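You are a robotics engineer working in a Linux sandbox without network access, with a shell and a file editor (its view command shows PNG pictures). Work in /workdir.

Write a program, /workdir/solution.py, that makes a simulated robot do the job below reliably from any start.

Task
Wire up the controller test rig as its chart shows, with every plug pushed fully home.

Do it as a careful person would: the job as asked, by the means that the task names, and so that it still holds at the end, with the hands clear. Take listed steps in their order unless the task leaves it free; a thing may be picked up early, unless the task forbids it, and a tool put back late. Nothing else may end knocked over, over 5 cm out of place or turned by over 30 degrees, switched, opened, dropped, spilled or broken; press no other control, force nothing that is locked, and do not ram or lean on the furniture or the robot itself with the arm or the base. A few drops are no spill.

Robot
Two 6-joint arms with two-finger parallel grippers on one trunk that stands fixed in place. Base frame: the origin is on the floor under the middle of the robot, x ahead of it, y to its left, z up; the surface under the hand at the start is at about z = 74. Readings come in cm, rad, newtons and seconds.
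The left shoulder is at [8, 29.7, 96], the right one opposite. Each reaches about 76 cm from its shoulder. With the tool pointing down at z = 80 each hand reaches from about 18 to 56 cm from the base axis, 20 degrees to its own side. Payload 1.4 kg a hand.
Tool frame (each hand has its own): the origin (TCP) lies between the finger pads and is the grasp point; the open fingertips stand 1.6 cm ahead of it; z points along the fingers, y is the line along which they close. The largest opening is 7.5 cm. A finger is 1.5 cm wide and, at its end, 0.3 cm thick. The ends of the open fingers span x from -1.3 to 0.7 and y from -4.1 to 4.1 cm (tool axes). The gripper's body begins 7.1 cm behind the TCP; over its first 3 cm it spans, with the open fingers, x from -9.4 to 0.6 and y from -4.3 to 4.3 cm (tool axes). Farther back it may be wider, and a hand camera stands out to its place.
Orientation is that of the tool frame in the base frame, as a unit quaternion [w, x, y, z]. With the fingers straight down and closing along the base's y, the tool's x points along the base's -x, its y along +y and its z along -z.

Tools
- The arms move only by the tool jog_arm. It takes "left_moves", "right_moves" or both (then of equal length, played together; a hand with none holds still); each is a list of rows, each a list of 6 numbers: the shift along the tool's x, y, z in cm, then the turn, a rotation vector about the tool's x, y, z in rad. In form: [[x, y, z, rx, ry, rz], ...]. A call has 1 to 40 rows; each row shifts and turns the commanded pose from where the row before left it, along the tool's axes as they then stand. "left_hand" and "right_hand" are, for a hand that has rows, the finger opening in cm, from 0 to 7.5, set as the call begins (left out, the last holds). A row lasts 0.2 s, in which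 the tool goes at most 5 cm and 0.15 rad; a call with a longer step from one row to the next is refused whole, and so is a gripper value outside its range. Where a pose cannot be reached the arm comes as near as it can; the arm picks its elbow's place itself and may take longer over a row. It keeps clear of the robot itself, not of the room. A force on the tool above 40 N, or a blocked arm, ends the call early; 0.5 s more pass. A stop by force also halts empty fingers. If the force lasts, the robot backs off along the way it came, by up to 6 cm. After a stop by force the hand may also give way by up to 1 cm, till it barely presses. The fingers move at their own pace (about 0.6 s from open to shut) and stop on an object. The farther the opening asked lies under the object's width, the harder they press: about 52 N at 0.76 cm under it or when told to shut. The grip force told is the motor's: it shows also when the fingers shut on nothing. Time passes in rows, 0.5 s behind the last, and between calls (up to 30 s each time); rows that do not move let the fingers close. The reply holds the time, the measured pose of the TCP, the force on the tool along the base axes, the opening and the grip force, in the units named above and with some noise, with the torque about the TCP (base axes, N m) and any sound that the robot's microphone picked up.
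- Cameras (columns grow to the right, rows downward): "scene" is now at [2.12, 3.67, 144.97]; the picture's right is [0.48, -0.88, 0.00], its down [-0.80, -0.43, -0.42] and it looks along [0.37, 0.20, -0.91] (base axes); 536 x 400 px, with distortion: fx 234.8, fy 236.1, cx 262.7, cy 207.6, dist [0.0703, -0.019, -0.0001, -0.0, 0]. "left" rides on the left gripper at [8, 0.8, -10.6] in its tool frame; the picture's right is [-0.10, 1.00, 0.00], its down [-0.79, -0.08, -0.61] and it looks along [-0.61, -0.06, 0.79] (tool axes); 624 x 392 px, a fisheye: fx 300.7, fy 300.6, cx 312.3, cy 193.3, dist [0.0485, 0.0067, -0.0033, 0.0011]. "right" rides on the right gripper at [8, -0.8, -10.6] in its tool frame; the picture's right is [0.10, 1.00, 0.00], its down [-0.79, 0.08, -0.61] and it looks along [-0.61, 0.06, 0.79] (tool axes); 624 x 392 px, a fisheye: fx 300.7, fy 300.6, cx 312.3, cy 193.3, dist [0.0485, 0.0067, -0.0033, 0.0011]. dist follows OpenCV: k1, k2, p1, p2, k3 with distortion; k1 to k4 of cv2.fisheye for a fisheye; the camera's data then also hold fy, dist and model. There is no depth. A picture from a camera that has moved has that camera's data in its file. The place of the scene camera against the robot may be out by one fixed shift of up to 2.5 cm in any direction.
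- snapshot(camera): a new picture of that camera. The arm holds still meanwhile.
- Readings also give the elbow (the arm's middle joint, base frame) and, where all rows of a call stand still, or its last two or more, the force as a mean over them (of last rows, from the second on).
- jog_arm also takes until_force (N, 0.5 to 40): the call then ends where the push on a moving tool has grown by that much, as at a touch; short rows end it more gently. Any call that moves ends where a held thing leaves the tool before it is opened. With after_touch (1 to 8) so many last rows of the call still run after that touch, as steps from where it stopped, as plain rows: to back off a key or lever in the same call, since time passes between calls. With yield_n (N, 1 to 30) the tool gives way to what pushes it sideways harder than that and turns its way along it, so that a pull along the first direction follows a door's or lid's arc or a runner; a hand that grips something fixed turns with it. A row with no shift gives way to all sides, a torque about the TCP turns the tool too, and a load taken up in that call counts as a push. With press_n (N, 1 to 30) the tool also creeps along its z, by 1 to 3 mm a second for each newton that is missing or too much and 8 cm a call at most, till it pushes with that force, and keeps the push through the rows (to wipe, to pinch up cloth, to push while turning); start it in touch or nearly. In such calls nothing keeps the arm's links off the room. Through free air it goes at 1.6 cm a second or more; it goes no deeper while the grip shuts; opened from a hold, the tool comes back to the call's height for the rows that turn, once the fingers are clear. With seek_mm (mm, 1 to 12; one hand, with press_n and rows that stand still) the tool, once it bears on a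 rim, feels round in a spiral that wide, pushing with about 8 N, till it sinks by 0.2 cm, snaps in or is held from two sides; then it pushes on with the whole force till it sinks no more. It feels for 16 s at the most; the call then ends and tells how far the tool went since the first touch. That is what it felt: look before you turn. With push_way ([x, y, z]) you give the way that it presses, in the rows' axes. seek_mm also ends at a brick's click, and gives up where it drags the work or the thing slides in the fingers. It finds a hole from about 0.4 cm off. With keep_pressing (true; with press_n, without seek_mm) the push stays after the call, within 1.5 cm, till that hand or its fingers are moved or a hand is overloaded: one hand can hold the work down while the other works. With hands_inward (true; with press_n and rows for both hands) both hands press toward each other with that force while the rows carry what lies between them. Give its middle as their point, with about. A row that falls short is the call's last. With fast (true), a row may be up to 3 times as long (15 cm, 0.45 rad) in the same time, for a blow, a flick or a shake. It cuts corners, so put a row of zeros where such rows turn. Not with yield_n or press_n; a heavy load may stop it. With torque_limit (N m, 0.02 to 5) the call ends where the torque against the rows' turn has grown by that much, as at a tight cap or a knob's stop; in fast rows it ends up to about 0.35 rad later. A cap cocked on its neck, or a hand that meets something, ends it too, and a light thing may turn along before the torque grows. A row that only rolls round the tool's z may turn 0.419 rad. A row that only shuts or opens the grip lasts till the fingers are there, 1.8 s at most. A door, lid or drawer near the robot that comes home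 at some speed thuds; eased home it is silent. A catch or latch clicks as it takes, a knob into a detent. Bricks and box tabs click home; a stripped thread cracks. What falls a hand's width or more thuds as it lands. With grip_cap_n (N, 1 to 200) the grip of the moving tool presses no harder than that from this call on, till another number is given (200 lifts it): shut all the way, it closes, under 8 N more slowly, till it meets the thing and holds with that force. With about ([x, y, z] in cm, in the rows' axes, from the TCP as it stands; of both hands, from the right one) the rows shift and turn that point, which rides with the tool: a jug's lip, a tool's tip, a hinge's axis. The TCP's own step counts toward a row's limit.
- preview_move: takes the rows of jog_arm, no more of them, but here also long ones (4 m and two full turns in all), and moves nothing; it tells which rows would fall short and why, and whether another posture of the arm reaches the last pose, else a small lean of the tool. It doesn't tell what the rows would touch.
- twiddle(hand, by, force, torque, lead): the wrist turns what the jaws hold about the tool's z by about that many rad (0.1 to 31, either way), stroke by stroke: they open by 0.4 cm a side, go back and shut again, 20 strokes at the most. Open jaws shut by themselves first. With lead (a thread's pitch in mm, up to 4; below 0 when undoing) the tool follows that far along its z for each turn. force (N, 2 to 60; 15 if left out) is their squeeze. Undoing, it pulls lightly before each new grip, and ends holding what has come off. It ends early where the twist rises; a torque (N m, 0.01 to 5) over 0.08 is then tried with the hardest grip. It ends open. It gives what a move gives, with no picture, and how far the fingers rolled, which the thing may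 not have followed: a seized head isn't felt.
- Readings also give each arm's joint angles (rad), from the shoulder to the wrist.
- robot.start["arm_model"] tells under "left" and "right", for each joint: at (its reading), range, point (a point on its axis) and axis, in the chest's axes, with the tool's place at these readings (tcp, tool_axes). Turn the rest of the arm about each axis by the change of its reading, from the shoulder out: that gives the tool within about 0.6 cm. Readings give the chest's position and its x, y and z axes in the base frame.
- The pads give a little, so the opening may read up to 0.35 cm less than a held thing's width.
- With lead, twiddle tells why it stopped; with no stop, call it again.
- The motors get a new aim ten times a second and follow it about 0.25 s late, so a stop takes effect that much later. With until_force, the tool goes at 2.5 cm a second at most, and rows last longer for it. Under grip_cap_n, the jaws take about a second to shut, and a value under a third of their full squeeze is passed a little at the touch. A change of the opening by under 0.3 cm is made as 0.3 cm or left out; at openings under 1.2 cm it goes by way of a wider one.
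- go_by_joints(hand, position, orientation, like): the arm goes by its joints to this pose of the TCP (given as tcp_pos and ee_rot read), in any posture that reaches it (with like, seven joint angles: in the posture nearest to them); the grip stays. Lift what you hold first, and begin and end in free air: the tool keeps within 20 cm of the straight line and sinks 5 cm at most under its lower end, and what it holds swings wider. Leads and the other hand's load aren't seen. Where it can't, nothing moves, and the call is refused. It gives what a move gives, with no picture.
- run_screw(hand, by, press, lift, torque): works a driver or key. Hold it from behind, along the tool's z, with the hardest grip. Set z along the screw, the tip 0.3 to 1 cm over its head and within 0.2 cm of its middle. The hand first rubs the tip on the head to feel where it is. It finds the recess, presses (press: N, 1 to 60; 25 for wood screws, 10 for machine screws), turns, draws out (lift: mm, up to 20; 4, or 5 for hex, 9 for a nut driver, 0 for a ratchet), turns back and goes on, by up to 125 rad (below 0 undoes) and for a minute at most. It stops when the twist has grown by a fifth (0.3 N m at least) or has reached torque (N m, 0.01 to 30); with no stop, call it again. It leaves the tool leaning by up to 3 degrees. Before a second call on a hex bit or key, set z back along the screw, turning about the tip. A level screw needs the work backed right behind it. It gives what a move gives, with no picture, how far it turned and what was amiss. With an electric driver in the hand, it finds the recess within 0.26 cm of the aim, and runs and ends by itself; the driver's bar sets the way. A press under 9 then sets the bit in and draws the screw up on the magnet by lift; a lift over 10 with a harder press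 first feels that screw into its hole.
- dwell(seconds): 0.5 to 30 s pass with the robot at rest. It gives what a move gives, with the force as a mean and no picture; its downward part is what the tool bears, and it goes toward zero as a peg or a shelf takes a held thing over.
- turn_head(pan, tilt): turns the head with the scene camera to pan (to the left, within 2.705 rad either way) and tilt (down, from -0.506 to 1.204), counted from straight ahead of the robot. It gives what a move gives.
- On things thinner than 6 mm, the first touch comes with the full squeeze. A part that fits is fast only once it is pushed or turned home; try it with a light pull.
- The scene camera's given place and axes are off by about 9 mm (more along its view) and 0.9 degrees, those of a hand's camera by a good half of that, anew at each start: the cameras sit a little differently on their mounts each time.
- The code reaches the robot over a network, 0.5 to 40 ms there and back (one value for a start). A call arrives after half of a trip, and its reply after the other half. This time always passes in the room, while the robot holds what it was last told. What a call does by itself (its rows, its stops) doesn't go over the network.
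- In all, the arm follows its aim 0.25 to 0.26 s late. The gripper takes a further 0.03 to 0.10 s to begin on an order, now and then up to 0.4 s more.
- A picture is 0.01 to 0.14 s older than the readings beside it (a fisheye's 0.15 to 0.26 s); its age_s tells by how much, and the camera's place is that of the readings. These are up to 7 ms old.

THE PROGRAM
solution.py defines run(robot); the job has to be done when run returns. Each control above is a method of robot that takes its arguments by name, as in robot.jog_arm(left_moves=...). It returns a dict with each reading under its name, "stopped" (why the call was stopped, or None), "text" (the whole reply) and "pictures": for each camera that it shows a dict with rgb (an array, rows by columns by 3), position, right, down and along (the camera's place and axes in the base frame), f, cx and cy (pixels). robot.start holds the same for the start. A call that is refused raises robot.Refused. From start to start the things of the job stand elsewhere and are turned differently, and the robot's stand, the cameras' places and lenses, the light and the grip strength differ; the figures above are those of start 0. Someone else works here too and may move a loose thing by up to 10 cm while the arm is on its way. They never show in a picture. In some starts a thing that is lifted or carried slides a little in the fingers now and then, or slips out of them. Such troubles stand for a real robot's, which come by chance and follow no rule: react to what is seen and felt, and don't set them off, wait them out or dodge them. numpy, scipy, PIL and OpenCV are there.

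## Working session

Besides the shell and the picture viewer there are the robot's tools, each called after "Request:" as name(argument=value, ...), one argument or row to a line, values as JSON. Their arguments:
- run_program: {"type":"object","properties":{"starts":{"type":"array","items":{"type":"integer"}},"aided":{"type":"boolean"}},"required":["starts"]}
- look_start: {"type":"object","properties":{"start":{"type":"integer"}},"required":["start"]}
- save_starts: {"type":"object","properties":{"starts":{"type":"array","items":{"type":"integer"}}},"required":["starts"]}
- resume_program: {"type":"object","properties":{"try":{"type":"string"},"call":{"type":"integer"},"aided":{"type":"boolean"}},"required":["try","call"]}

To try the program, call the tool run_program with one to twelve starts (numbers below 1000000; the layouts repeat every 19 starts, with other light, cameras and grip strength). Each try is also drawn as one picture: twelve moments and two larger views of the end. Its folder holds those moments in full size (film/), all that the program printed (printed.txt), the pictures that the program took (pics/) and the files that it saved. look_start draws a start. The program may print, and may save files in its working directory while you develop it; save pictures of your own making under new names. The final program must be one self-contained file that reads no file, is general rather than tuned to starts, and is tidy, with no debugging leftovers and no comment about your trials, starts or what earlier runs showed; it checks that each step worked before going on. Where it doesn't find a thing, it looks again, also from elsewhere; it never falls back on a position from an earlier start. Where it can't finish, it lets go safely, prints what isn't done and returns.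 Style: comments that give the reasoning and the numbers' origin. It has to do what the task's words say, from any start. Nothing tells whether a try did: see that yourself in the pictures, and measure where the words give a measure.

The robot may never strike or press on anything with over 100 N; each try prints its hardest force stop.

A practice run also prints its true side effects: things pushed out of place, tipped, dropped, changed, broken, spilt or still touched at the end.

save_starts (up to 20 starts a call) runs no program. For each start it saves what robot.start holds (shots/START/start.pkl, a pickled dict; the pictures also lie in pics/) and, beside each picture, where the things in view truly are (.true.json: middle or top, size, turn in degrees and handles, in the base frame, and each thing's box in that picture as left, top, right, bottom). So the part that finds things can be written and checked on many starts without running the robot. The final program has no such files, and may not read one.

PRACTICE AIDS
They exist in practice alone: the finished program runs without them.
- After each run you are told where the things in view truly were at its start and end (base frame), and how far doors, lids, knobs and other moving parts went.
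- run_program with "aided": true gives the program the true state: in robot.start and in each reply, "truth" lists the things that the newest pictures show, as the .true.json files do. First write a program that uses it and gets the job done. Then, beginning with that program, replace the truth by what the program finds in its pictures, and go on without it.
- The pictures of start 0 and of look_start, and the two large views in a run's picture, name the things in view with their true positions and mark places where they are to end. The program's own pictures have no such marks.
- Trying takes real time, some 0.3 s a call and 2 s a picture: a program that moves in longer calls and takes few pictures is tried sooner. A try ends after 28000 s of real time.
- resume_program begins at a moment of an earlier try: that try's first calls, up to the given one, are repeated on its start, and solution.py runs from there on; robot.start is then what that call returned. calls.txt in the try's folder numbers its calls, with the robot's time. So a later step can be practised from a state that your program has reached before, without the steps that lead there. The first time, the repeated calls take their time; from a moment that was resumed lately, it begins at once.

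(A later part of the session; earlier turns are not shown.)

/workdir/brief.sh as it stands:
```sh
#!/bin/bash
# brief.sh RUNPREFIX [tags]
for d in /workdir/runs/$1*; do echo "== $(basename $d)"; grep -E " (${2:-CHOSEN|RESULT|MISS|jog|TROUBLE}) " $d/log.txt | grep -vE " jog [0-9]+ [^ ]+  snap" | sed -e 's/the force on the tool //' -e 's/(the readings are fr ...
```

Request:
run_program(
  starts=[61,69,64,65,67,68],
)

```text
start 61: the program ran to its end; ended at 668 s after 439 calls; force stops 0; side effects: none; picture: runs/031_start61/film.png
truly, at the start (base frame, cm): green lead middle [31.5, 30.4, 74.2]; green audio plug middle [37.9, 40.6, 74.5], turned -54.0 degrees; green audio plug middle [43.2, 33.1, 74.5], turned -55.0 degrees; yellow lead middle [37.2, 18.3, 74.2]; yellow slim data plug middle [46.4, 25.5, 74.5], turned -76.0 degrees; yellow wide data plug middle [48.8, 16.6, 74.5], turned -75.0 degrees; red lead middle [31.1, 13.6, 74.4]; red barrel plug middle [39.7, 20.8, 74.6], turned -75.0 degrees; red barrel plug middle [43.3, 12.6, 74.6], turned -75.0 degrees; blue lead middle [34.8, -2.6, 74.2]; blue video plug middle [43.3, 5.5, 74.6], turned -69.0 degrees; blue video plug middle [46.6, -3.1, 74.6], turned -69.0 degrees; door lever middle [13.9, 62.2, 102.1], turned to -0.0 degrees (shut 0.0, open 40.0); stick module carton middle [42.0, -18.6, 75.0], turned -90.0 degrees; spares box left front ear middle [25.5, -27.2, 74.1], turned to -0.0 degrees (shut 90.0, open 0.0); spares box left side middle [34.0, -27.2, 74.1], turned to 0.0 degrees (shut 90.0, open 0.0)
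truly, at the end (base frame, cm): green lead middle [41.4, 40.8, 75.6]; green audio plug middle [52.1, 48.0, 77.2], turned -90.0 degrees; green audio plug middle [52.1, 33.7, 77.2], turned -90.0 degrees; yellow lead middle [41.6, 33.1, 75.6]; yellow slim data plug middle [51.7, 41.7, 77.2], turned -89.0 degrees; yellow wide data plug middle [51.8, 24.5, 77.1], turned -90.0 degrees; red lead middle [41.2, 13.9, 75.6]; red barrel plug middle [51.9, 19.9, 77.2], turned -90.0 degrees; red barrel plug middle [51.9, 7.9, 77.2], turned -90.0 degrees; blue lead middle [41.4, 7.5, 75.6]; blue video plug middle [51.8, 15.3, 77.2], turned -89.0 degrees; blue video plug middle [51.7, -0.5, 77.2], turned -91.0 degrees; stick module carton middle [42.0, -18.6, 75.0], turned -90.0 degrees; battery carton middle [51.0, -18.6, 74.9], turned -90.0 degrees; spares box left back ear middle [42.3, -27.2, 74.1], turned to 0.0 degrees (shut 90.0, open 0.0); spares box left side middle [34.0, -27.2, 74.1], turned to 0.0 degrees (shut 90.0, open 0.0)
truly, parts that move: door lever turns from 0 (shut) to 40 (open) degrees: -0 at the start, -0 to -0 on the way, -0 at the end; spares box left front ear turns from 90 (shut) to 0 (open) degrees: -0 at the start, -0 to -0 on the way, -0 at the end; spares box left side turns from 90 (shut) to 0 (open) degrees: 0 at the start, 0 to 0 on the way, 0 at the end; spares box left back ear turns from 90 (shut) to 0 (open) degrees: 0 at the start, 0 to 0 on the way, 0 at the end; spares box left lid wing turns from 90 (shut) to 0 (open) degrees: 0 at the start, 0 to 0 on the way, 0 at the end
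All plugs are home.

start 69: the program ran to its end; ended at 670 s after 449 calls; force stops 0; side effects: none; picture: runs/031_start69/film.png
truly, at the start (base frame, cm): green lead middle [31.0, 40.4, 74.2]; green audio plug middle [38.9, 49.5, 74.5], turned -63.0 degrees; green audio plug middle [43.0, 41.3, 74.5], turned -63.0 degrees; yellow lead middle [28.6, 29.5, 74.4]; yellow slim data plug middle [39.4, 35.0, 74.5], turned -80.0 degrees; yellow wide data plug middle [39.2, 26.1, 74.5], turned -82.0 degrees; red lead middle [30.3, 20.3, 74.3]; red barrel plug middle [42.0, 18.3, 74.6], turned -121.0 degrees; red barrel plug middle [37.1, 10.8, 74.6], turned -121.0 degrees; blue lead middle [32.5, 4.7, 74.2]; blue video plug middle [43.2, 9.8, 74.6], turned -87.0 degrees; blue video plug middle [43.6, 0.6, 74.6], turned -87.0 degrees; spares box middle [29.0, -38.0, 74.1], turned -90.0 degrees; spares box back wall middle [37.3, -38.0, 74.1], turned to -0.0 degrees (shut 90.0, open 0.0); spares box left side middle [29.0, -27.2, 74.1], turned to 0.0 degrees (shut 90.0, open 0.0); spares box left back ear middle [37.3, -27.2, 74.1], turned to 0.0 degrees (shut 90.0, open 0.0)
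truly, at the end (base frame, cm): green lead middle [36.4, 40.6, 75.6]; green audio plug middle [47.0, 48.0, 77.2], turned -90.0 degrees; green audio plug middle [47.1, 33.7, 77.2], turned -90.0 degrees; yellow lead middle [36.6, 33.0, 75.7]; yellow slim data plug middle [46.7, 41.6, 77.2], turned -88.0 degrees; yellow wide data plug middle [46.8, 24.5, 77.2], turned -90.0 degrees; red lead middle [36.2, 14.1, 75.6]; red barrel plug middle [46.8, 19.9, 77.2], turned -90.0 degrees; red barrel plug middle [46.9, 7.9, 77.2], turned -90.0 degrees; blue lead middle [36.5, 7.5, 75.6]; blue video plug middle [46.8, 15.3, 77.1], turned -89.0 degrees; blue video plug middle [46.8, -0.5, 77.2], turned -91.0 degrees; stick module carton middle [37.0, -18.6, 75.0], turned -90.0 degrees; battery carton middle [46.0, -18.6, 74.9], turned -90.0 degrees; spares box left back ear middle [37.3, -27.2, 74.1], turned to 0.0 degrees (shut 90.0, open 0.0); spares box left side middle [29.0, -27.2, 74.1], turned to 0.0 degrees (shut 90.0, open 0.0)
truly, parts that move: spares box back wall turns from 90 (shut) to 0 (open) degrees: -0 at the start, -0 to -0 on the way, -0 at the end; spares box left side turns from 90 (shut) to 0 (open) degrees: 0 at the start, 0 to 0 on the way, 0 at the end; spares box left back ear turns from 90 (shut) to 0 (open) degrees: 0 at the start, 0 to 0 on the way, 0 at the end; spares box left lid wing turns from 90 (shut) to 0 (open) degrees: 0 at the start, 0 to 0 on the way, 0 at the end
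All plugs are home.

start 64: the program ran to its end; ended at 622 s after 418 calls; force stops 0; side effects: none; picture: runs/031_start64/film.png
truly, at the start (base frame, cm): green lead middle [24.9, 29.1, 74.2]; green audio plug middle [36.7, 26.4, 74.5], turned -125.0 degrees; green audio plug middle [31.4, 18.9, 74.5], turned -125.0 degrees; yellow lead middle [29.1, 10.0, 74.3]; yellow slim data plug middle [40.7, 11.8, 74.5], turned -104.0 degrees; yellow wide data plug middle [38.4, 2.8, 74.5], turned -103.0 degrees; red lead middle [29.0, 1.1, 74.2]; red barrel plug middle [39.0, 7.4, 74.6], turned -83.0 degrees; red barrel plug middle [40.5, -1.7, 74.6], turned -81.0 degrees; blue lead middle [25.9, -12.3, 74.2]; blue video plug middle [37.6, -10.9, 74.6], turned -106.0 degrees; blue video plug middle [35.1, -19.7, 74.6], turned -106.0 degrees; door lever middle [8.9, 47.2, 102.1], turned to -0.0 degrees (shut 0.0, open 40.0); stick module carton middle [37.0, -33.6, 75.0], turned -90.0 degrees; battery carton middle [46.0, -33.6, 74.9], turned -90.0 degrees; spares box left side middle [29.0, -42.2, 74.1], turned to 0.0 degrees (shut 90.0, open 0.0)
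truly, at the end (base frame, cm): green lead middle [36.4, 25.8, 75.6]; green audio plug middle [47.1, 33.0, 77.2], turned -90.0 degrees; green audio plug middle [47.1, 18.7, 77.2], turned -90.0 degrees; yellow lead middle [36.6, 18.0, 75.7]; yellow slim data plug middle [46.7, 26.7, 77.2], turned -89.0 degrees; yellow wide data plug middle [46.8, 9.5, 77.2], turned -90.0 degrees; red lead middle [36.2, -1.0, 75.6]; red barrel plug middle [46.9, 4.9, 77.2], turned -90.0 degrees; red barrel plug middle [46.9, -7.1, 77.2], turned -90.0 degrees; blue lead middle [36.5, -7.5, 75.7]; blue video plug middle [46.8, 0.3, 77.2], turned -91.0 degrees; blue video plug middle [46.8, -15.5, 77.2], turned -91.0 degrees; stick module carton middle [37.0, -33.6, 75.0], turned -90.0 degrees; battery carton middle [46.0, -33.6, 74.9], turned -90.0 degrees; door lever middle [8.9, 47.2, 102.1], turned to -0.0 degrees (shut 0.0, open 40.0); spares box left back ear middle [37.3, -42.2, 74.1], turned to 0.0 degrees (shut 90.0, open 0.0)
truly, parts that move: door lever turns from 0 (shut) to 40 (open) degrees: -0 at the start, -0 to -0 on the way, -0 at the end; spares box left side turns from 90 (shut) to 0 (open) degrees: 0 at the start, 0 to 0 on the way, 0 at the end; spares box left back ear turns from 90 (shut) to 0 (open) degrees: 0 at the start, 0 to 0 on the way, 0 at the end; spares box left lid wing turns from 90 (shut) to 0 (open) degrees: 0 at the start, 0 to 0 on the way, 0 at the end
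All plugs are home.

start 65: the program ran to its end; ended at 706 s after 464 calls; force stops 0; side effects: none; picture: runs/031_start65/film.png
truly, at the start (base frame, cm): green lead middle [31.2, 38.5, 74.2]; green audio plug middle [41.0, 45.5, 74.5], turned -77.0 degrees; green audio plug middle [43.1, 36.6, 74.5], turned -77.0 degrees; yellow lead middle [32.1, 26.6, 74.2]; yellow slim data plug middle [43.7, 27.9, 74.5], turned -107.0 degrees; yellow wide data plug middle [41.2, 19.0, 74.5], turned -107.0 degrees; red lead middle [27.3, 8.6, 74.2]; red barrel plug middle [39.1, 9.8, 74.6], turned -107.0 degrees; red barrel plug middle [36.3, 1.0, 74.6], turned -107.0 degrees; blue lead middle [29.2, -9.1, 74.2]; blue video plug middle [39.5, -3.2, 74.6], turned -83.0 degrees; blue video plug middle [40.6, -12.3, 74.6], turned -83.0 degrees; door lever middle [8.9, 52.2, 102.1], turned to -0.0 degrees (shut 0.0, open 40.0); stick module carton middle [37.0, -28.6, 75.0], turned -90.0 degrees; battery carton middle [46.0, -28.6, 74.9], turned -90.0 degrees; spares box left side middle [29.0, -37.2, 74.1], turned to 0.0 degrees (shut 90.0, open 0.0)
truly, at the end (base frame, cm): green lead middle [36.4, 30.8, 75.6]; green audio plug middle [47.1, 38.0, 77.2], turned -90.0 degrees; green audio plug middle [47.1, 23.7, 77.2], turned -90.0 degrees; yellow lead middle [36.6, 23.0, 75.5]; yellow slim data plug middle [46.7, 31.7, 77.2], turned -89.0 degrees; yellow wide data plug middle [46.8, 14.5, 77.1], turned -90.0 degrees; red lead middle [36.2, 4.1, 75.6]; red barrel plug middle [46.9, 9.9, 77.2], turned -90.0 degrees; red barrel plug middle [46.9, -2.1, 77.2], turned -90.0 degrees; blue lead middle [36.5, -2.5, 75.6]; blue video plug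 middle [46.8, 5.3, 77.2], turned -90.0 degrees; blue video plug middle [46.8, -10.5, 77.2], turned -91.0 degrees; stick module carton middle [37.0, -28.6, 75.0], turned -90.0 degrees; battery carton middle [46.0, -28.6, 74.9], turned -90.0 degrees; door lever middle [8.9, 52.2, 102.1], turned to -0.0 degrees (shut 0.0, open 40.0); spares box left back ear middle [37.3, -37.2, 74.1], turned to 0.0 degrees (shut 90.0, open 0.0)
truly, parts that move: door lever turns from 0 (shut) to 40 (open) degrees: -0 at the start, -0 to -0 on the way, -0 at the end; spares box left side turns from 90 (shut) to 0 (open) degrees: 0 at the start, 0 to 0 on the way, 0 at the end; spares box left back ear turns from 90 (shut) to 0 (open) degrees: 0 at the start, 0 to 0 on the way, 0 at the end; spares box left lid wing turns from 90 (shut) to 0 (open) degrees: 0 at the start, 0 to 0 on the way, 0 at the end
All plugs are home.

start 67: the program ran to its end; ended at 653 s after 428 calls; force stops 0; side effects: none; picture: runs/031_start67/film.png
truly, at the start (base frame, cm): green lead middle [23.5, 33.4, 74.2]; green audio plug middle [34.2, 39.0, 74.5], turned -85.0 degrees; green audio plug middle [35.0, 29.9, 74.5], turned -85.0 degrees; yellow lead middle [28.9, 24.7, 74.5]; yellow slim data plug middle [40.8, 24.0, 74.5], turned -123.0 degrees; yellow wide data plug middle [35.9, 16.3, 74.5], turned -123.0 degrees; red lead middle [32.5, 14.6, 74.2]; red barrel plug middle [44.1, 17.0, 74.6], turned -101.0 degrees; red barrel plug middle [42.3, 8.0, 74.6], turned -101.0 degrees; blue lead middle [25.2, -3.5, 74.2]; blue video plug middle [31.9, 6.2, 74.6], turned -58.0 degrees; blue video plug middle [36.8, -1.6, 74.6], turned -58.0 degrees; door lever middle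 [8.9, 52.2, 102.1], turned to -0.0 degrees (shut 0.0, open 40.0); stick module carton middle [37.0, -28.6, 75.0], turned -90.0 degrees; battery carton middle [46.0, -28.6, 74.9], turned -90.0 degrees; spares box left side middle [29.0, -37.2, 74.1], turned to 0.0 degrees (shut 90.0, open 0.0)
truly, at the end (base frame, cm): green lead middle [36.4, 30.8, 75.6]; green audio plug middle [47.1, 38.0, 77.2], turned -90.0 degrees; green audio plug middle [47.1, 23.7, 77.2], turned -90.0 degrees; yellow lead middle [36.9, 22.1, 75.7]; yellow slim data plug middle [46.7, 31.7, 77.2], turned -90.0 degrees; yellow wide data plug middle [46.8, 14.4, 77.1], turned -89.0 degrees; red lead middle [36.2, 3.7, 75.6]; red barrel plug middle [46.9, 9.9, 77.2], turned -89.0 degrees; red barrel plug middle [46.9, -2.1, 77.2], turned -90.0 degrees; blue lead middle [36.5, -2.6, 75.5]; blue video plug middle [46.8, 5.2, 77.2], turned -89.0 degrees; blue video plug middle [46.8, -10.5, 77.2], turned -92.0 degrees; stick module carton middle [37.0, -28.6, 75.0], turned -90.0 degrees; battery carton middle [46.0, -28.6, 74.9], turned -90.0 degrees; door lever middle [8.9, 52.2, 102.1], turned to -0.0 degrees (shut 0.0, open 40.0); spares box left back ear middle [37.3, -37.2, 74.1], turned to 0.0 degrees (shut 90.0, open 0.0)
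truly, parts that move: door lever turns from 0 (shut) to 40 (open) degrees: -0 at the start, -0 to -0 on the way, -0 at the end; spares box left side turns from 90 (shut) to 0 (open) degrees: 0 at the start, 0 to 0 on the way, 0 at the end; spares box left back ear turns from 90 (shut) to 0 (open) degrees: 0 at the start, 0 to 0 on the way, 0 at the end; spares box left lid wing turns from 90 (shut) to 0 (open) degrees: 0 at the start, 0 to 0 on the way, 0 at the end
All plugs are home.

start 68: the program ran to its end; ended at 696 s after 461 calls; force stops 0; side effects: none; picture: runs/031_start68/film.png
truly, at the start (base frame, cm): green lead middle [25.0, 28.3, 74.2]; green audio plug middle [32.4, 37.7, 74.5], turned -61.0 degrees; green audio plug middle [36.9, 29.7, 74.5], turned -61.0 degrees; yellow lead middle [32.4, 25.9, 74.7]; yellow slim data plug middle [44.0, 25.7, 74.5], turned -115.0 degrees; yellow wide data plug middle [40.2, 17.3, 74.5], turned -115.0 degrees; red lead middle [27.1, 2.7, 74.2]; red barrel plug middle [35.9, 10.6, 74.6], turned -71.0 degrees; red barrel plug middle [38.9, 1.9, 74.6], turned -71.0 degrees; blue lead middle [29.9, -14.6, 74.2]; blue video plug middle [38.6, -6.7, 74.6], turned -71.0 degrees; blue video plug middle [41.6, -15.3, 74.6], turned -71.0 degrees; door lever middle [8.9, 52.2, 102.1], turned to -0.0 degrees (shut 0.0, open 40.0); stick module carton middle [37.0, -28.6, 75.0], turned -90.0 degrees; battery carton middle [46.0, -28.6, 74.9], turned -90.0 degrees; spares box left side middle [29.0, -37.2, 74.1], turned to 0.0 degrees (shut 90.0, open 0.0)
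truly, at the end (base frame, cm): green lead middle [36.4, 30.9, 75.5]; green audio plug middle [47.1, 38.0, 77.2], turned -90.0 degrees; green audio plug middle [47.1, 23.7, 77.2], turned -90.0 degrees; yellow lead middle [36.7, 23.0, 75.7]; yellow slim data plug middle [46.7, 31.7, 77.2], turned -90.0 degrees; yellow wide data plug middle [46.8, 14.5, 77.1], turned -89.0 degrees; red lead middle [36.2, 4.0, 75.6]; red barrel plug middle [46.8, 9.9, 77.2], turned -90.0 degrees; red barrel plug middle [46.9, -2.1, 77.2], turned -90.0 degrees; blue lead middle [36.5, -2.5, 75.6]; blue video plug middle [46.8, 5.3, 77.2], turned -90.0 degrees; blue video plug middle [46.8, -10.5, 77.1], turned -90.0 degrees; stick module carton middle [37.0, -28.6, 75.0], turned -90.0 degrees; battery carton middle [46.0, -28.6, 74.9], turned -90.0 degrees; door lever middle [8.9, 52.2, 102.1], turned to -0.0 degrees (shut 0.0, open 40.0); spares box left back ear middle [37.3, -37.2, 74.1], turned to 0.0 degrees (shut 90.0, open 0.0)
truly, parts that move: door lever turns from 0 (shut) to 40 (open) degrees: -0 at the start, -0 to -0 on the way, -0 at the end; spares box left side turns from 90 (shut) to 0 (open) degrees: 0 at the start, 0 to 0 on the way, 0 at the end; spares box left back ear turns from 90 (shut) to 0 (open) degrees: 0 at the start, 0 to 0 on the way, 0 at the end; spares box left lid wing turns from 90 (shut) to 0 (open) degrees: 0 at the start, 0 to 0 on the way, 0 at the end
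yellow lead: the left arm did not get where it was sent
All plugs are home.
```

```bash
cd /workdir; W=170 ./brief.sh 031 "RESULT|MISS|jog|TROUBLE|SHORT" | grep -v "RESULT .* snap"; grep -c INJECT runs/031*/log.txt; grep -h -A2 INJECT runs/031*/log.txt | cut -c1-150 | head -60; grep -h SURVEY runs/031*/log.txt | awk '{v=$5; s=$0; sub(/^[^[]*\[/,"",s); sub(/\].*/,"",s); n=split(s,a,","); if (n!=2*(v+1)) print}' | cut -c1-80
```

```text
== 031_start61
238 l #63 SHORT -0.22617803677055248
239 l #63 RESULT DATA  3 [-0.7   0.03  0.02] [-9.2 -0.5  8.1]
== 031_start64
== 031_start65
105 l #29 RESULT DATA  28 [-0.3   0.19 -0.04] [-5.9 -1.2  1.8]
140 l #38 jog 3 2.55 out of reach None [-0.2 -0.4 -0.3] [-0.02 -0.03  0.04] [-3.11 17.07  0.87] [-0.04  0.43  2.3  -0.25  1.58 -0.02]
268 l #73 SHORT -0.3383759449765852
269 l #73 RESULT VIDEO  3 [-1.    0.04 -0.02] [-5.8  0.5  4.1]
305 l #83 RESULT VIDEO  19 [-0.73  0.07  0.04] [-4.2  1.  -0.5]
337 l #92 RESULT VIDEO  19 [-0.81  0.06  0.05] [-2.3 -1.9  1.1]
== 031_start67
571 l #156 jog 3 2.25 out of reach None [ 0.  -0.3  0.4] [0.01 0.   0.  ] [-3.13  9.07  0.81] [ 0.19  0.48  2.25 -0.22  1.7   0.13]
== 031_start68
179 l #48 RESULT HEADSET  28 [-0.88  0.42 -0.26] [-3.6 -1.2  0.6]
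345 l #92 MISS [-20.82 -10.8   11.33  -0.09  -4.63  -4.62] [-20.    -9.28  10.1   -0.05  -4.47  -4.6 ] [-4.32  0.15  0.94] [ 0.48  0.47  2.25 -0.24  1.88  0.36]
345 l #92 TROUBLE the left arm did not get where it was sent
== 031_start69
runs/031_start61/log.txt:6
runs/031_start64/log.txt:6
runs/031_start65/log.txt:6
runs/031_start67/log.txt:3
runs/031_start68/log.txt:6
runs/031_start69/log.txt:6
60 l #15 INJECT slide [ 0.14 -0.01  0.03]
60 l #16 watch 9 0.81 sh [-10.14  16.54   0.18] rot [-0.36  0.21 34.87] c [-1.86  0.02 -0.44]
62 l #17 watch 13 0.78 sh [-3.99 23.87 -0.05] rot [ 0.25 -1.41  1.67] c [-1.87  0.03 -0.4 ]
--
137 l #35 INJECT slide [0.27 0.11 0.09]
137 l #36 watch 20 0.83 sh [-4.18  9.14 -0.07] rot [-0.29 -0.94 -1.32] c [-2.26  0.03 -0.3 ]
140 l #37 watch 18 0.85 sh [-2.45  9.27  0.32] rot [-0.17 -1.22  0.56] c [-2.27  0.03 -0.29]
--
213 l #55 INJECT slide [-0.12  0.08  0.14]
213 l #56 watch 12 0.95 sh [-3.17 17.39  2.  ] rot [ 0.16 -1.3   0.82] c [-1.78  0.02 -0.41]
217 l #57 watch 12 0.8 sh [-1.89 17.01  0.08] rot [ 0.12 -0.73 -0.97] c [-1.79  0.02 -0.41]
--
228 l #59 INJECT slide [-0.32  0.12  0.05]
228 l #60 watch 12 0.8 sh [-1.46 17.36  0.09] rot [-0.11  1.7  -0.2 ] c [-1.46  0.01 -0.51]
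231 l #61 watch 11 0.65 sh [-0.97 17.23  0.12] rot [-0.54  1.17 -0.21] c [-1.46  0.02 -0.5 ]
--
305 l #80 INJECT slide [0.2  0.04 0.03]
305 l #81 watch 11 0.83 sh [-9.7   0.23 -0.27] rot [-0.22  0.79 24.71] c [-1.42  0.01 -0.36]
319 l #85 SURVEY 0 [16, 14] barrel(-8.6,-11.6,+13) video(-8.6,-18.6,+20) barrel(-11.0,-6.5,-6) wide(-3.3,-8.2,-48) video(-5.3,-27.2,+21)
--
494 l #133 INJECT slide [-0.3  -0.12  0.13]
494 l #134 watch 11 0.49 sh [ -2.75 -16.56  -0.23] rot [0.18 4.45 0.33] c [-1.75 -0.   -0.52]
494 l #134 snag 0.0
--
60 l #16 INJECT slide [-0.17 -0.04 -0.02]
60 l #17 watch 15 0.95 sh [-6.18  2.14 -0.14] rot [  0.36   2.69 -14.74] c [-1.62 -0.03 -0.55]
72 l #21 SURVEY 0 [21, 19] audio(-10.5,16.6,-35) barrel(-6.3,-11.0,+9) audio(-15.8,9.0,-35) video(-9.2,-20.6,-16) barrel(-7.8,-1.9,+8) wide(-8.4,-6.8,
--
105 l #28 INJECT slide [-0.11  0.23  0.03]
105 l #29 watch 19 0.85 sh [-3.27  9.28 -0.26] rot [0.18 1.07 0.23] c [-1.81 -0.01 -0.4 ]
105 l #29 snag 0.0
--
166 l #44 INJECT slide [0.29 0.1  0.09]
166 l #45 watch 11 0.61 sh [-3.45 23.76  0.35] rot [ 0.19 -1.57  1.28] c [-2.13  0.04 -0.36]
170 l #46 watch 10 0.72 sh [-3.03 23.38 -0.3 ] rot [-0.11  0.73 -0.49] c [-2.13  0.05 -0.35]
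--
319 l #86 INJECT slide [ 0.14 -0.06 -0.05]
319 l #87 watch 16 0.95 sh [-1.18 -0.03  0.04] rot [-0.06 -0.55  0.09] c [-2.01 -0.02 -0.53]
323 l #88 watch 16 0.95 sh [-0.88 -0.26  0.09] rot [ 0.01 -0.2  -0.25] c [-2.01 -0.02 -0.53]
--
450 l #124 INJECT slide [ 0.39  0.11 -0.09]
450 l #125 watch 16 0.76 sh [-3.33 -4.5   1.83] rot [ 0.25 -1.77  0.83] c [-2.12  0.04 -0.34]
454 l #126 watch 15 0.75 sh [-2.09 -4.64  0.21] rot [ 0.16 -0.11 -0.47] c [-2.12  0.03 -0.33]
--
457 l #126 INJECT slide [ 0.08 -0.05  0.04]
457 l #127 watch 15 0.72 sh [-1.39 -4.68 -0.07] rot [-0.16 -0.65  0.03] c [-2.22  0.05 -0.29]
461 l #128 watch 14 0.64 sh [-0.97 -4.88  0.26] rot [-0.09 -0.36 -0.25] c [-2.22  0.06 -0.29]
--
69 l #18 INJECT slide [0.27 0.03 0.1 ]
69 l #19 watch 13 0.84 sh [-1.59 17.39  0.07] rot [-0.12 -1.4   1.01] c [-2.33  0.02 -0.3 ]
69 l #19 snag 0.0
--
176 l #46 INJECT slide [-0.25 -0.21 -0.05]
176 l #47 watch 16 0.64 sh [-5.9   4.21 -0.12] rot [ -0.62  -3.81 -18.29] c [-1.78 -0.02 -0.43]
178 l #48 watch 18 0.78 sh [-3.34 -0.31  0.15] rot [ 0.04  5.68 -1.3 ] c [-1.73 -0.03 -0.59]
182 l #48 INJECT slide [-0.04  0.19  0.13]
182 l #49 watch 17 0.73 sh [-2.5   0.24 -0.22] rot [0.43 0.63 0.83] c [-1.69 -0.03 -0.61]
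182 l #49 snag 0.0
--
247 l #66 INJECT slide [-0.29  0.25 -0.14]
```

```bash
cd /workdir && awk '$1>=285 && $1<=365' runs/031_start68/log.txt | grep -v " snag 0.0$" | cut -c1-160; echo; awk '$1>=125 && $1<=215' runs/031_start68/log.txt | grep -v " snag 0.0$" | cut -c1-160
```

```text
286 l #77 watch 13 0.74 sh [-0.66  9.19  0.05] rot [-0.22  0.09  0.01] c [-1.83 -0.   -0.56]
286 l #77 push 12  [ 0.84 -0.01  0.04] trim [0. 0. 0.] [-12.9  -1.3   5.5] None
289 l #78 watch 13 0.74 sh [-0.59  9.2   0.05] rot [-0.17 -1.04 -0.05] c [-1.85 -0.   -0.56]
289 l #78 push 16  [ 0.91 -0.    0.07] trim [0. 0. 0.] [-18.2  -2.6   7.4] None
293 l #78 jog 13 None  snap [-21.9  -1.8   3.1] [ 0.    0.08 -0.01] [-2.31  9.25  1.18] [0.18 0.49 2.12 0.   1.67 0.12]
293 l #79 watch 12 0.72 sh [-0.19  9.2   0.06] rot [-0.07 -0.78 -0.61] c [-1.84 -0.   -0.56]
293 l #79 push 19 snap [ 1.31 -0.02  0.09] trim [0. 0. 0.] [-21.9  -1.8   3.1] None
295 l #79 RESULT AUDIO snap 19 [-0.19  0.    0.06] [-5.6 -1.3  3.2]
302 l #81 SURVEY 0 [20, 17] barrel(-8.0,-12.2,+19) barrel(-11.0,-3.6,+19) wide(-6.7,2.3,-32) video(-8.2,-20.8,+18) video(-5.2,-29.4,+20)
302 l #81 order PAD 2:0.0+0.0+0.0g POWER:0.0+0.0+0.0 12 V:0.0+0.0+0.0 VIDEO:3.8+0.0+0.3 IN:0.0+0.0+0.0y
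302 l #81 CHOSEN wide PAD 2 cost 0.0 room 3.00 False shed 0.0 40 1.9 0 False 
312 l #82 confirm 15 0.72 [-0.53 -0.11 -0.12  0.53  0.78 -1.02]
312 l #82 refit 15 0.85 [-0.31 -0.29 -0.64  1.46  2.46 -1.11]
316 l #83 refit 10 0.93 [ 0.02 -0.03  0.22  0.19  0.33  0.38]
316 l #83 hover 1.7 [ 0.42 -0.15  0.39]
319 l #84 refit 9 0.93 [-0.04 -0.04 -0.08 -0.41 -0.42 -0.37]
319 l #84 hover 1.7 [ 0.17 -0.13  0.2 ]
323 l #85 refit 7 0.94 [ 0.06  0.11 -0.07 -0.17 -0.26 -0.19]
323 l #85 hover 0.8 [ 0.03 -0.07  0.05]
324 l #86 refit 6 0.87 [-0.07 -0.14  0.17 -0.29 -0.48  0.31]
324 l #86 down [-0.4  -0.22  0.03] [-6.1  3.6 13.3]
327 l #86 gap 1.58 1.66
327 l #87 watch 7 0.77 sh [-6.86  2.13 -2.68] rot [  0.63   1.69 -33.28] c [-2.24 -0.01 -0.53]
327 l #87 held [-2.24 -0.01 -0.53]
328 l #87 INJECT slide [0.   0.03 0.15]
328 l #88 watch 10 0.85 sh [-7.04  2.18 -0.17] rot [  0.8    2.24 -33.37] c [-2.25 -0.01 -0.52]
331 l #89 watch 16 0.83 sh [-3.3  -0.21  0.1 ] rot [-0.73 -0.75 -1.25] c [-2.27 -0.01 -0.52]
334 l #90 watch 16 0.69 sh [-2.29  0.22 -0.42] rot [0.25 0.68 0.64] c [-2.26 -0.   -0.51]
338 l #91 watch 15 0.8 sh [-1.37  0.26 -0.2 ] rot [ 0.23 -0.74  0.35] c [-2.27 -0.   -0.51]
341 l #92 watch 15 0.79 sh [-1.48  0.12 -0.16] rot [-0.02 -0.07  0.22] c [-2.27 -0.   -0.51]
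345 l #92 MISS [-20.82 -10.8   11.33  -0.09  -4.63  -4.62] [-20.    -9.28  10.1   -0.05  -4.47  -4.6 ] [-4.32  0.15  0.94] [ 0.48  0.47  2.25 -0.24  1.88  0.36]
345 l #92 TROUBLE the left arm did not get where it was sent
364 l #98 check HEADSET 0.97 [-0.01 -0.   -0.  ]
364 l #98 check AUDIO 1.0 [-0.01 -0.02  0.  ]
364 l #98 check DATA 0.85 [0.12 0.02 0.  ]
364 l #98 check PAD 2 0.0 [0. 0. 0.]
364 l #98 check POWER 0.0 [0. 0. 0.]
364 l #98 check 12 V 0.16 [-0.12 -0.   -0.  ]
364 l #98 check VIDEO 0.0 [0. 0. 0.]
364 l #98 check IN 0.0 [0. 0. 0.]
364 l #98 SURVEY 1 [19, 18, 20, 20] barrel(-8.0,-12.2,+19) video(-8.2,-20.8,+19) barrel(-11.0,-3.5,+20) wide(-6.7,-1.5,-39) video(-5.2,-29.4,+20)
364 l #98 order PAD 2:0.0+0.0+0.0g POWER:0.0+0.0+0.0 12 V:0.0+0.0+0.0 VIDEO:3.8+0.0+0.3 IN:0.0+0.0+0.0
364 l #98 CHOSEN barrel POWER cost 0.0 room 3.00 False shed 0.0 40 1.9 0 False 

127 l #32 refit 5 0.98 [-0.02 -0.   -0.17 -0.33  0.56  0.3 ]
127 l #32 hover 0.8 [ 0.19 -0.07  0.08]
129 l #33 refit 5 0.94 [-0.05  0.04 -0.21  0.24 -0.47 -0.2 ]
129 l #33 down [-0.4   0.09  0.09] [-11.3  -4.   24.2]
131 l #33 gap 0.95 1.05
131 l #34 watch 5 0.68 sh [-14.84  23.6   -2.85] rot [ 1.32 -0.31 31.33] c [-1.96 -0.   -0.12]
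131 l #34 held [-1.96 -0.   -0.12]
133 l #35 watch 7 0.8 sh [-10.65  23.91  -0.31] rot [ 0.93  1.   31.52] c [-1.96  0.02 -0.15]
135 l #36 watch 10 0.73 sh [-3.92 24.49 -0.47] rot [0.64 0.64 1.82] c [-1.96  0.02 -0.16]
139 l #37 watch 11 0.77 sh [-3.27 23.71 -0.6 ] rot [-0.41  0.17 -0.47] c [-1.96  0.02 -0.14]
142 l #38 watch 9 0.6 sh [-1.76 23.66 -0.05] rot [-0.13 -0.46 -0.34] c [-1.96  0.02 -0.14]
146 l #38 INJECT slide [ 0.33  0.22 -0.07]
146 l #39 watch 10 0.71 sh [-1.63 23.58 -0.28] rot [ 0.1  -1.43 -0.49] c [-2.28  0.03  0.02]
150 l #40 watch 10 0.67 sh [-1.83 23.58 -0.03] rot [-0.09  0.67 -0.07] c [-2.28  0.02 -0.  ]
153 l #41 watch 9 0.75 sh [-1.13 23.7   0.29] rot [ 0.22 -1.09  0.08] c [-2.28  0.03 -0.02]
157 l #42 watch 9 0.69 sh [-0.95 23.85 -0.07] rot [ 0.66  0.23 -0.26] c [-2.28  0.03  0.  ]
157 l #42 push 7  [ 0.55  0.35 -0.08] trim [0. 0. 0.] [-5.2 -0.9  0.2] None
161 l #43 watch 9 0.75 sh [-0.94 23.88 -0.06] rot [ 0.78 -0.34 -0.29] c [-2.28  0.02  0.01]
161 l #43 push 12  [ 0.56  0.37 -0.05] trim [0. 0. 0.] [-11.2  -1.9  -0.2] None
164 l #44 watch 9 0.64 sh [-0.93 23.89 -0.06] rot [ 0.91 -0.02 -0.31] c [-2.28  0.03  0.02]
164 l #44 push 16  [ 0.57  0.38 -0.05] trim [0. 0. 0.] [-18.7  -2.3   2.2] None
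168 l #45 watch 9 0.67 sh [-0.91 23.89 -0.13] rot [ 1.32 -2.03 -0.79] c [-2.28  0.03  0.05]
168 l #45 push 19  [ 0.59  0.37 -0.08] trim [0. 0. 0.] [-18.5  -2.8   0.1] None
171 l #46 watch 9 0.74 sh [-0.9  23.91 -0.07] rot [ 1.06  1.38 -0.93] c [-2.28  0.03  0.04]
171 l #46 push 22  [ 0.6   0.39 -0.11] trim [0. 0. 0.] [-22.2  -2.4   1.3] None
174 l #47 watch 9 0.61 sh [-0.88 23.91 -0.18] rot [ 1.22 -3.22 -0.92] c [-2.29  0.03  0.09]
174 l #47 push 25  [ 0.62  0.38 -0.1 ] trim [0. 0. 0.] [-22.   -3.2   0. ] None
177 l #48 watch 9 0.65 sh [-0.88 23.92 -0.26] rot [ 1.09 -2.4  -0.91] c [-2.29  0.04  0.15]
177 l #48 push 28  [ 0.62  0.39 -0.2 ] trim [0. 0. 0.] [-21.8  -3.4   0.1] None
179 l #48 RESULT HEADSET  28 [-0.88  0.42 -0.26] [-3.6 -1.2  0.6]
183 l #49 look 10 [ 5.78 -1.    2.65  0.18 -1.13 -0.5 ] [3.49 0.7 ]
183 l #49 watch 10 0.69 sh [-2.23 23.43  0.32] rot [ 0.3  -0.58 -0.24] c [-2.3   0.04  0.11]
187 l #50 watch 10 0.6 sh [-1.84 23.61  0.06] rot [ 0.1  -0.28 -0.08] c [-2.3   0.05  0.11]
190 l #51 watch 9 0.58 sh [-2.1  23.43 -0.1 ] rot [-0.02  0.2  -0.11] c [-2.3   0.04  0.11]
194 l #52 watch 11 0.65 sh [-2.05 23.46 -0.02] rot [-0.15 -0.11  0.16] c [-2.3   0.05  0.1 ]
197 l #53 watch 9 0.59 sh [-1.21 23.71  0.04] rot [-0.09 -0.56  0.2 ] c [-2.3   0.05  0.13]
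201 l #54 watch 9 0.56 sh [-0.76 23.32 -0.06] rot [ 0.71 -1.2  -0.41] c [-2.3   0.04  0.14]
201 l #54 push 2.5  [ 0.74 -0.19 -0.03] trim [ 0.   -0.32 -0.09] [-3.4  0.2 -0.9] None
205 l #55 watch 9 0.68 sh [-0.52 23.34 -0.02] rot [-0.86  3.91 -0.53] c [-2.29  0.04  0.08]
205 l #55 push 7  [ 0.98 -0.18 -0.12] trim [0. 0. 0.] [-5.5 -2.1  2.1] None
209 l #56 watch 9 0.63 sh [-0.08 23.34 -0.06] rot [-1.08 -0.82 -1.04] c [-2.3   0.04  0.07]
209 l #56 push 12  [ 1.42 -0.19 -0.04] trim [0. 0. 0.] [-10.5  -2.4  -0.7] None
212 l #57 watch 9 0.63 sh [-0.06 23.34 -0.09] rot [-0.78 -0.11 -1.14] c [-2.3   0.04  0.09]
212 l #57 push 16  [ 1.44 -0.19 -0.09] trim [0. 0. 0.] [-14.9  -1.7   1. ] None
215 l #58 watch 9 0.59 sh [ 0.09 23.34 -0.16] rot [-0.63 -0.51 -1.44] c [-2.29  0.04  0.13]
215 l #58 push 19  [ 1.59 -0.2  -0.15] trim [0. 0. 0.] [-16.1  -2.2   3.3] None
```

```bash
cd /workdir && awk '$1>=55 && $1<=145' runs/031_start65/log.txt | grep -v " snag 0.0$" | cut -c1-160; echo; awk '$1>=240 && $1<=375' runs/031_start65/log.txt | grep -v " snag 0.0$" | cut -c1-160
```

```text
58 l #14 refit 20 1.0 [ 0.01 -0.01  0.08  0.08 -0.11 -0.33]
58 l #14 hover 0.8 [0.16 0.06 0.03]
59 l #15 refit 18 1.0 [ 0.02  0.05  0.04 -0.19 -0.51  0.35]
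59 l #15 down [-0.27 -0.05  0.09] [-5.8 -0.4 11.7]
62 l #15 gap 1.29 1.35
62 l #16 watch 20 0.87 sh [-2.98 12.99 -2.72] rot [  0.18   1.33 -17.14] c [-2.05  0.01 -0.43]
62 l #16 held [-2.05  0.01 -0.43]
63 l #17 watch 23 0.86 sh [-3.12 12.99 -0.38] rot [  0.17   0.58 -17.54] c [-2.05 -0.   -0.42]
65 l #18 watch 17 0.93 sh [-3.64 16.63 -0.44] rot [ 0.28  0.94 -1.9 ] c [-2.05 -0.   -0.41]
69 l #18 INJECT slide [0.27 0.03 0.1 ]
69 l #19 watch 13 0.84 sh [-1.59 17.39  0.07] rot [-0.12 -1.4   1.01] c [-2.33  0.02 -0.3 ]
72 l #20 watch 13 0.88 sh [-1.13 17.13  0.22] rot [ 0.04 -0.38  0.2 ] c [-2.34  0.02 -0.3 ]
76 l #21 watch 13 0.82 sh [-1.14 17.09 -0.01] rot [0.18 0.38 0.08] c [-2.33  0.02 -0.31]
79 l #22 watch 12 0.83 sh [-0.32 17.32  0.21] rot [ 0.16 -0.97  0.18] c [-2.34  0.02 -0.3 ]
83 l #23 watch 12 0.8 sh [-0.31 17.36 -0.01] rot [0.42 0.43 0.3 ] c [-2.33  0.02 -0.31]
83 l #23 push 7  [ 0.39  0.2  -0.02] trim [0. 0. 0.] [-9.2  0.5  0.2] None
87 l #24 watch 12 0.89 sh [-0.31 17.36 -0.01] rot [0.38 0.42 0.32] c [-2.33  0.01 -0.31]
87 l #24 push 12  [ 0.39  0.2  -0.02] trim [0. 0. 0.] [-10.5  -0.9   1.8] None
90 l #25 watch 12 0.83 sh [-0.31 17.35 -0.01] rot [0.57 0.34 0.46] c [-2.33  0.02 -0.31]
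90 l #25 push 16  [ 0.39  0.2  -0.02] trim [0. 0. 0.] [-18.   -1.3  -0.2] None
93 l #26 watch 12 0.82 sh [-0.31 17.36 -0.02] rot [0.38 0.48 0.39] c [-2.33  0.02 -0.31]
93 l #26 push 19  [ 0.39  0.2  -0.03] trim [0. 0. 0.] [-20.   -0.6   1.1] None
97 l #27 watch 12 0.83 sh [-0.31 17.36 -0.03] rot [0.44 0.57 0.46] c [-2.33  0.02 -0.31]
97 l #27 push 22  [ 0.39  0.2  -0.03] trim [0. 0. 0.] [-21.8  -1.5   1.2] None
100 l #28 watch 12 0.83 sh [-0.31 17.35 -0.03] rot [0.38 0.48 0.5 ] c [-2.33  0.02 -0.31]
100 l #28 push 25  [ 0.39  0.2  -0.03] trim [0. 0. 0.] [-23.3  -1.    2.9] None
102 l #29 watch 12 0.81 sh [-0.3  17.35 -0.04] rot [0.4  0.39 0.47] c [-2.33  0.02 -0.3 ]
102 l #29 push 28  [ 0.4   0.2  -0.05] trim [0. 0. 0.] [-26.8   0.1   5.5] None
105 l #29 RESULT DATA  28 [-0.3   0.19 -0.04] [-5.9 -1.2  1.8]
109 l #30 look 14 [ 5.5   0.16  2.46 -0.05 -1.02 -0.11] [3.5 0.7]
109 l #30 watch 14 0.88 sh [-1.28 17.22  0.32] rot [ 0.1  -1.24 -0.05] c [-2.34  0.02 -0.3 ]
112 l #31 watch 14 0.87 sh [-1.13 17.12  0.11] rot [ 0.   -0.14 -0.02] c [-2.34  0.02 -0.3 ]
116 l #32 watch 13 0.84 sh [-1.12 17.24 -0.03] rot [0.08 0.2  0.18] c [-2.33  0.02 -0.3 ]
119 l #33 watch 13 0.87 sh [-0.39 17.12  0.24] rot [ 0.2  -0.64  0.02] c [-2.34  0.02 -0.3 ]
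123 l #34 watch 12 0.82 sh [-0.25 17.24 -0.05] rot [0.64 0.94 0.28] c [-2.33  0.02 -0.3 ]
123 l #34 push 2.5  [ 0.45  0.09 -0.06] trim [0. 0. 0.] [-4.7  0.5  1.4] None
126 l #35 watch 12 0.82 sh [-0.24 17.23 -0.06] rot [0.37 0.51 0.22] c [-2.33  0.02 -0.31]
126 l #35 push 7  [ 0.46  0.07 -0.06] trim [0. 0. 0.] [-5.3  0.   1.4] None
130 l #36 watch 12 0.8 sh [-0.18 17.2  -0.05] rot [0.45 0.45 0.19] c [-2.33  0.02 -0.31]
130 l #36 push 12  [ 0.52  0.04 -0.06] trim [0. 0. 0.] [-7.8 -0.5 -1.2] None
133 l #37 watch 12 0.78 sh [-0.05 17.16 -0.05] rot [0.75 0.25 0.28] c [-2.33  0.03 -0.31]
133 l #37 push 16  [ 0.65  0.01 -0.06] trim [0. 0. 0.] [-12.3   0.5  -1.2] None
137 l #37 jog 13 None  snap [-13.2  -0.7  -8.7] [0.02 0.24 0.01] [-2.54 17.25  1.33] [-0.04  0.43  2.32 -0.29  1.58 -0.03]
137 l #38 watch 12 0.7 sh [ 0.34 17.15 -0.06] rot [ 0.18 -0.57 -0.05] c [-2.32  0.02 -0.3 ]
137 l #38 push 19 snap [ 1.04 -0.01 -0.05] trim [0. 0. 0.] [-13.2  -0.7  -8.7] None
139 l #38 RESULT DATA snap 19 [ 0.34 -0.01 -0.06] [ 0.2  0.2 -9.2]
140 l #38 jog 3 2.55 out of reach None [-0.2 -0.4 -0.3] [-0.02 -0.03  0.04] [-3.11 17.07  0.87] [-0.04  0.43  2.3  -0.25  1.58 -0.02]

241 l #63 refit 13 0.94 [ 0.01 -0.07  0.05  0.11 -0.02 -0.28]
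241 l #63 down [ 0.2  -0.02  0.32] [-1.3  1.2  1.5]
242 l #64 refit 13 0.96 [-0.01  0.1   0.03 -0.08 -0.14  0.36]
242 l #64 down [ 0.2  -0.04  0.13] [-0.9 -0.5  1.3]
243 l #64 gap 2.0 2.07
243 l #65 watch 15 0.94 sh [ -7.34 -17.43  -2.68] rot [0.01 1.83 6.75] c [-1.66 -0.   -0.55]
243 l #65 held [-1.66 -0.   -0.55]
247 l #66 INJECT slide [-0.29  0.25 -0.14]
247 l #67 watch 15 0.76 sh [-4.04 -8.82  0.24] rot [0.23 1.15 1.14] c [-1.36 -0.03 -0.62]
251 l #68 watch 15 0.8 sh [-2.06 -9.47  0.33] rot [-0.14 -0.45 -0.38] c [-1.36 -0.02 -0.62]
254 l #68 INJECT slide [-0.36  0.22 -0.09]
254 l #69 watch 15 0.72 sh [-1.81 -9.34  0.18] rot [-0.17  1.21 -0.61] c [-0.98 -0.09 -0.71]
258 l #70 watch 15 0.68 sh [-1.55 -9.26  0.05] rot [ 0.24  0.01 -0.28] c [-0.98 -0.09 -0.71]
262 l #71 watch 15 0.7 sh [-1.36 -9.16  0.07] rot [0.74 0.69 0.01] c [-0.98 -0.1  -0.71]
265 l #72 watch 15 0.66 sh [-1.35 -9.16  0.05] rot [1.27 0.2  0.33] c [-0.98 -0.1  -0.71]
265 l #72 push 2.5  [-0.35  0.04  0.04] trim [ 0.   -0.06 -0.08] [-7.9 -1.2  8. ] None
268 l #73 watch 15 0.67 sh [-1.34 -9.15  0.05] rot [ 1.18 -0.08  0.4 ] c [-0.98 -0.1  -0.71]
268 l #73 push 3  [-0.34  0.06  0.05] trim [ 0.   -0.07 -0.07] [-6.7 -0.8  6.6] None
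268 l #73 SHORT -0.3383759449765852
269 l #73 RESULT VIDEO  3 [-1.    0.04 -0.02] [-5.8  0.5  4.1]
272 l #74 watch 15 0.71 sh [-2.07 -9.01 -0.18] rot [ 0.08 -1.38  0.94] c [-1.34 -0.05 -0.63]
276 l #75 watch 15 0.71 sh [-1.58 -9.47  0.02] rot [-0.16  0.34 -0.16] c [-1.34 -0.04 -0.63]
280 l #76 watch 15 0.7 sh [-1.4  -9.28  0.02] rot [-0.35 -0.13  0.  ] c [-1.34 -0.05 -0.63]
283 l #77 watch 15 0.68 sh [-1.23 -9.36 -0.03] rot [ 0.36  0.79 -0.22] c [-1.34 -0.05 -0.63]
286 l #78 watch 15 0.68 sh [-1.05 -9.11  0.01] rot [-0.12  0.06  0.14] c [-1.33 -0.05 -0.63]
286 l #78 push 2.5  [-0.05  0.09  0.01] trim [0.   0.25 0.06] [-3.3 -2.6  3.4] None
289 l #79 watch 15 0.73 sh [-0.98 -9.14  0.02] rot [1.16 0.19 0.34] c [-1.34 -0.04 -0.63]
289 l #79 push 3  [0.02 0.06 0.02] trim [ 0.   -0.14 -0.02] [-3.5 -2.   4.2] None
293 l #80 watch 15 0.74 sh [-0.97 -9.13  0.03] rot [1.09 0.27 0.41] c [-1.34 -0.05 -0.63]
293 l #80 push 7  [0.03 0.07 0.02] trim [ 0.   -0.09 -0.03] [-8.3 -1.1  3.7] None
296 l #81 watch 15 0.66 sh [-0.87 -9.14  0.02] rot [0.67 0.28 0.59] c [-1.33 -0.05 -0.63]
296 l #81 push 12  [0.13 0.08 0.02] trim [ 0.   -0.11 -0.04] [-9.9 -0.4  0.6] None
299 l #82 watch 15 0.75 sh [-0.8  -9.12  0.03] rot [0.67 0.02 0.46] c [-1.34 -0.06 -0.63]
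299 l #82 push 16  [0.2  0.09 0.03] trim [ 0.   -0.11 -0.03] [-13.4   0.3   2.1] None
303 l #83 watch 15 0.66 sh [-0.73 -9.13  0.04] rot [ 0.94 -0.13  0.51] c [-1.34 -0.06 -0.63]
303 l #83 push 19  [0.27 0.08 0.04] trim [ 0.   -0.13 -0.04] [-16.3  -1.8   2.5] None
305 l #83 RESULT VIDEO  19 [-0.73  0.07  0.04] [-4.2  1.  -0.5]
308 l #83 INJECT slide [-0.08 -0.2   0.04]
308 l #84 look 15 [ 5.7   3.28  1.87 -0.28 -0.78  0.9 ] [3.48 0.69]
308 l #84 watch 15 0.74 sh [-1.84 -8.87  0.25] rot [-0.12 -0.    0.79] c [-1.28 -0.07 -0.64]
312 l #85 watch 15 0.74 sh [-1.55 -9.12  0.12] rot [0.46 0.13 0.14] c [-1.28 -0.06 -0.64]
315 l #86 watch 15 0.69 sh [-1.27 -9.42  0.06] rot [ 0.41  0.79 -0.6 ] c [-1.28 -0.06 -0.64]
318 l #87 watch 15 0.74 sh [-1.28 -8.89  0.02] rot [ 0.44  0.48 -0.17] c [-1.29 -0.06 -0.65]
318 l #87 push 2.5  [-0.28  0.3   0.01] trim [0.   0.34 0.23] [-0.9 -2.6 -1.6] None
321 l #88 watch 15 0.71 sh [-1.08 -9.17  0.03] rot [1.39 0.45 0.24] c [-1.28 -0.06 -0.64]
321 l #88 push 3  [-0.08  0.03  0.02] trim [ 0.   -0.4   0.29] [-1.2 -1.6  0.7] None
325 l #89 watch 15 0.69 sh [-1.05 -9.16  0.04] rot [0.77 0.42 0.17] c [-1.28 -0.06 -0.64]
325 l #89 push 7  [-0.05  0.05  0.04] trim [ 0.   -0.05  0.26] [-4.7 -0.3 -3.4] None
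328 l #90 watch 15 0.66 sh [-0.94 -9.13  0.03] rot [0.37 0.45 0.16] c [-1.28 -0.06 -0.64]
328 l #90 push 12  [0.06 0.07 0.03] trim [ 0.   -0.07  0.25] [-8.5  1.2 -2.6] None
332 l #91 watch 15 0.68 sh [-0.86 -9.13  0.05] rot [0.37 0.66 0.21] c [-1.28 -0.07 -0.64]
332 l #91 push 16  [0.14 0.07 0.04] trim [ 0.   -0.1   0.26] [-9.5 -0.6 -3.7] None
335 l #92 watch 15 0.69 sh [-0.81 -9.14  0.05] rot [0.88 0.58 0.36] c [-1.28 -0.07 -0.64]
335 l #92 push 19  [0.19 0.07 0.04] trim [ 0.   -0.11  0.24] [-14.3   0.7  -3.2] None
337 l #92 RESULT VIDEO  19 [-0.81  0.06  0.05] [-2.3 -1.9  1.1]
340 l #93 look 15 [ 5.65  2.8   2.64 -0.3  -0.77  0.87] [3.48 0.69]
340 l #93 watch 15 0.74 sh [-1.68 -8.98  0.07] rot [-0.26 -0.69  0.7 ] c [-1.28 -0.06 -0.64]
344 l #94 watch 15 0.71 sh [-1.41 -9.31 -0.18] rot [ 0.09 -0.33  0.04] c [-1.28 -0.05 -0.64]
347 l #95 watch 15 0.7 sh [-1.29 -9.35  0.03] rot [-0.12 -0.34 -0.17] c [-1.28 -0.05 -0.63]
351 l #96 watch 15 0.71 sh [-1.54 -9.16 -0.15] rot [ 0.08 -0.28 -0.14] c [-1.28 -0.06 -0.64]
354 l #97 watch 15 0.77 sh [-0.93 -9.16 -0.34] rot [ 0.61 -0.    0.07] c [-1.64 -0.02 -0.54]
358 l #98 watch 15 0.92 sh [-0.86 -9.11 -0.01] rot [ 0.63  0.6  -0.09] c [-1.64 -0.02 -0.54]
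358 l #98 push 2.5  [ 0.14  0.09 -0.02] trim [ 0.   -0.07  0.22] [ 0.2 -2.2 -1.5] None
360 l #99 watch 15 0.9 sh [-0.69 -9.17 -0.03] rot [ 1.26 -0.44  0.28] c [-1.64 -0.02 -0.54]
360 l #99 push 3  [ 0.31  0.04 -0.02] trim [ 0.   -0.14 -0.27] [-2.7 -2.   4.2] None
364 l #100 watch 15 0.89 sh [-0.59 -9.17 -0.02] rot [0.79 0.02 0.18] c [-1.63 -0.02 -0.54]
364 l #100 push 7  [ 0.41  0.04 -0.02] trim [ 0.    0.   -0.12] [-4.9 -2.3  1.3] None
367 l #101 watch 15 0.9 sh [-0.54 -9.17 -0.01] rot [ 0.61 -0.15  0.05] c [-1.64 -0.01 -0.54]
367 l #101 push 12  [ 0.46  0.03 -0.01] trim [ 0.    0.   -0.12] [-9.6 -1.3  0.7] None
371 l #102 watch 15 0.9 sh [-0.45 -9.18 -0.01] rot [ 0.62 -0.02  0.16] c [-1.64 -0.01 -0.54]
371 l #102 push 16  [ 0.55  0.02 -0.01] trim [ 0.    0.   -0.12] [-15.2   1.8   2.3] None
374 l #102 jog 13 None  snap [-11.8   0.4  -4.2] [ 0.02  0.34 -0.13] [-2.36 -9.21  1.11] [ 0.67  0.66  1.89 -0.01  2.03  0.54]
374 l #103 watch 15 0.78 sh [-0.06 -9.17 -0.01] rot [ 0.37 -0.17  0.45] c [-1.63 -0.01 -0.54]
374 l #103 push 19 snap [ 0.94  0.04 -0.  ] trim [ 0.    0.   -0.12] [-11.8   0.4  -4.2] None
```

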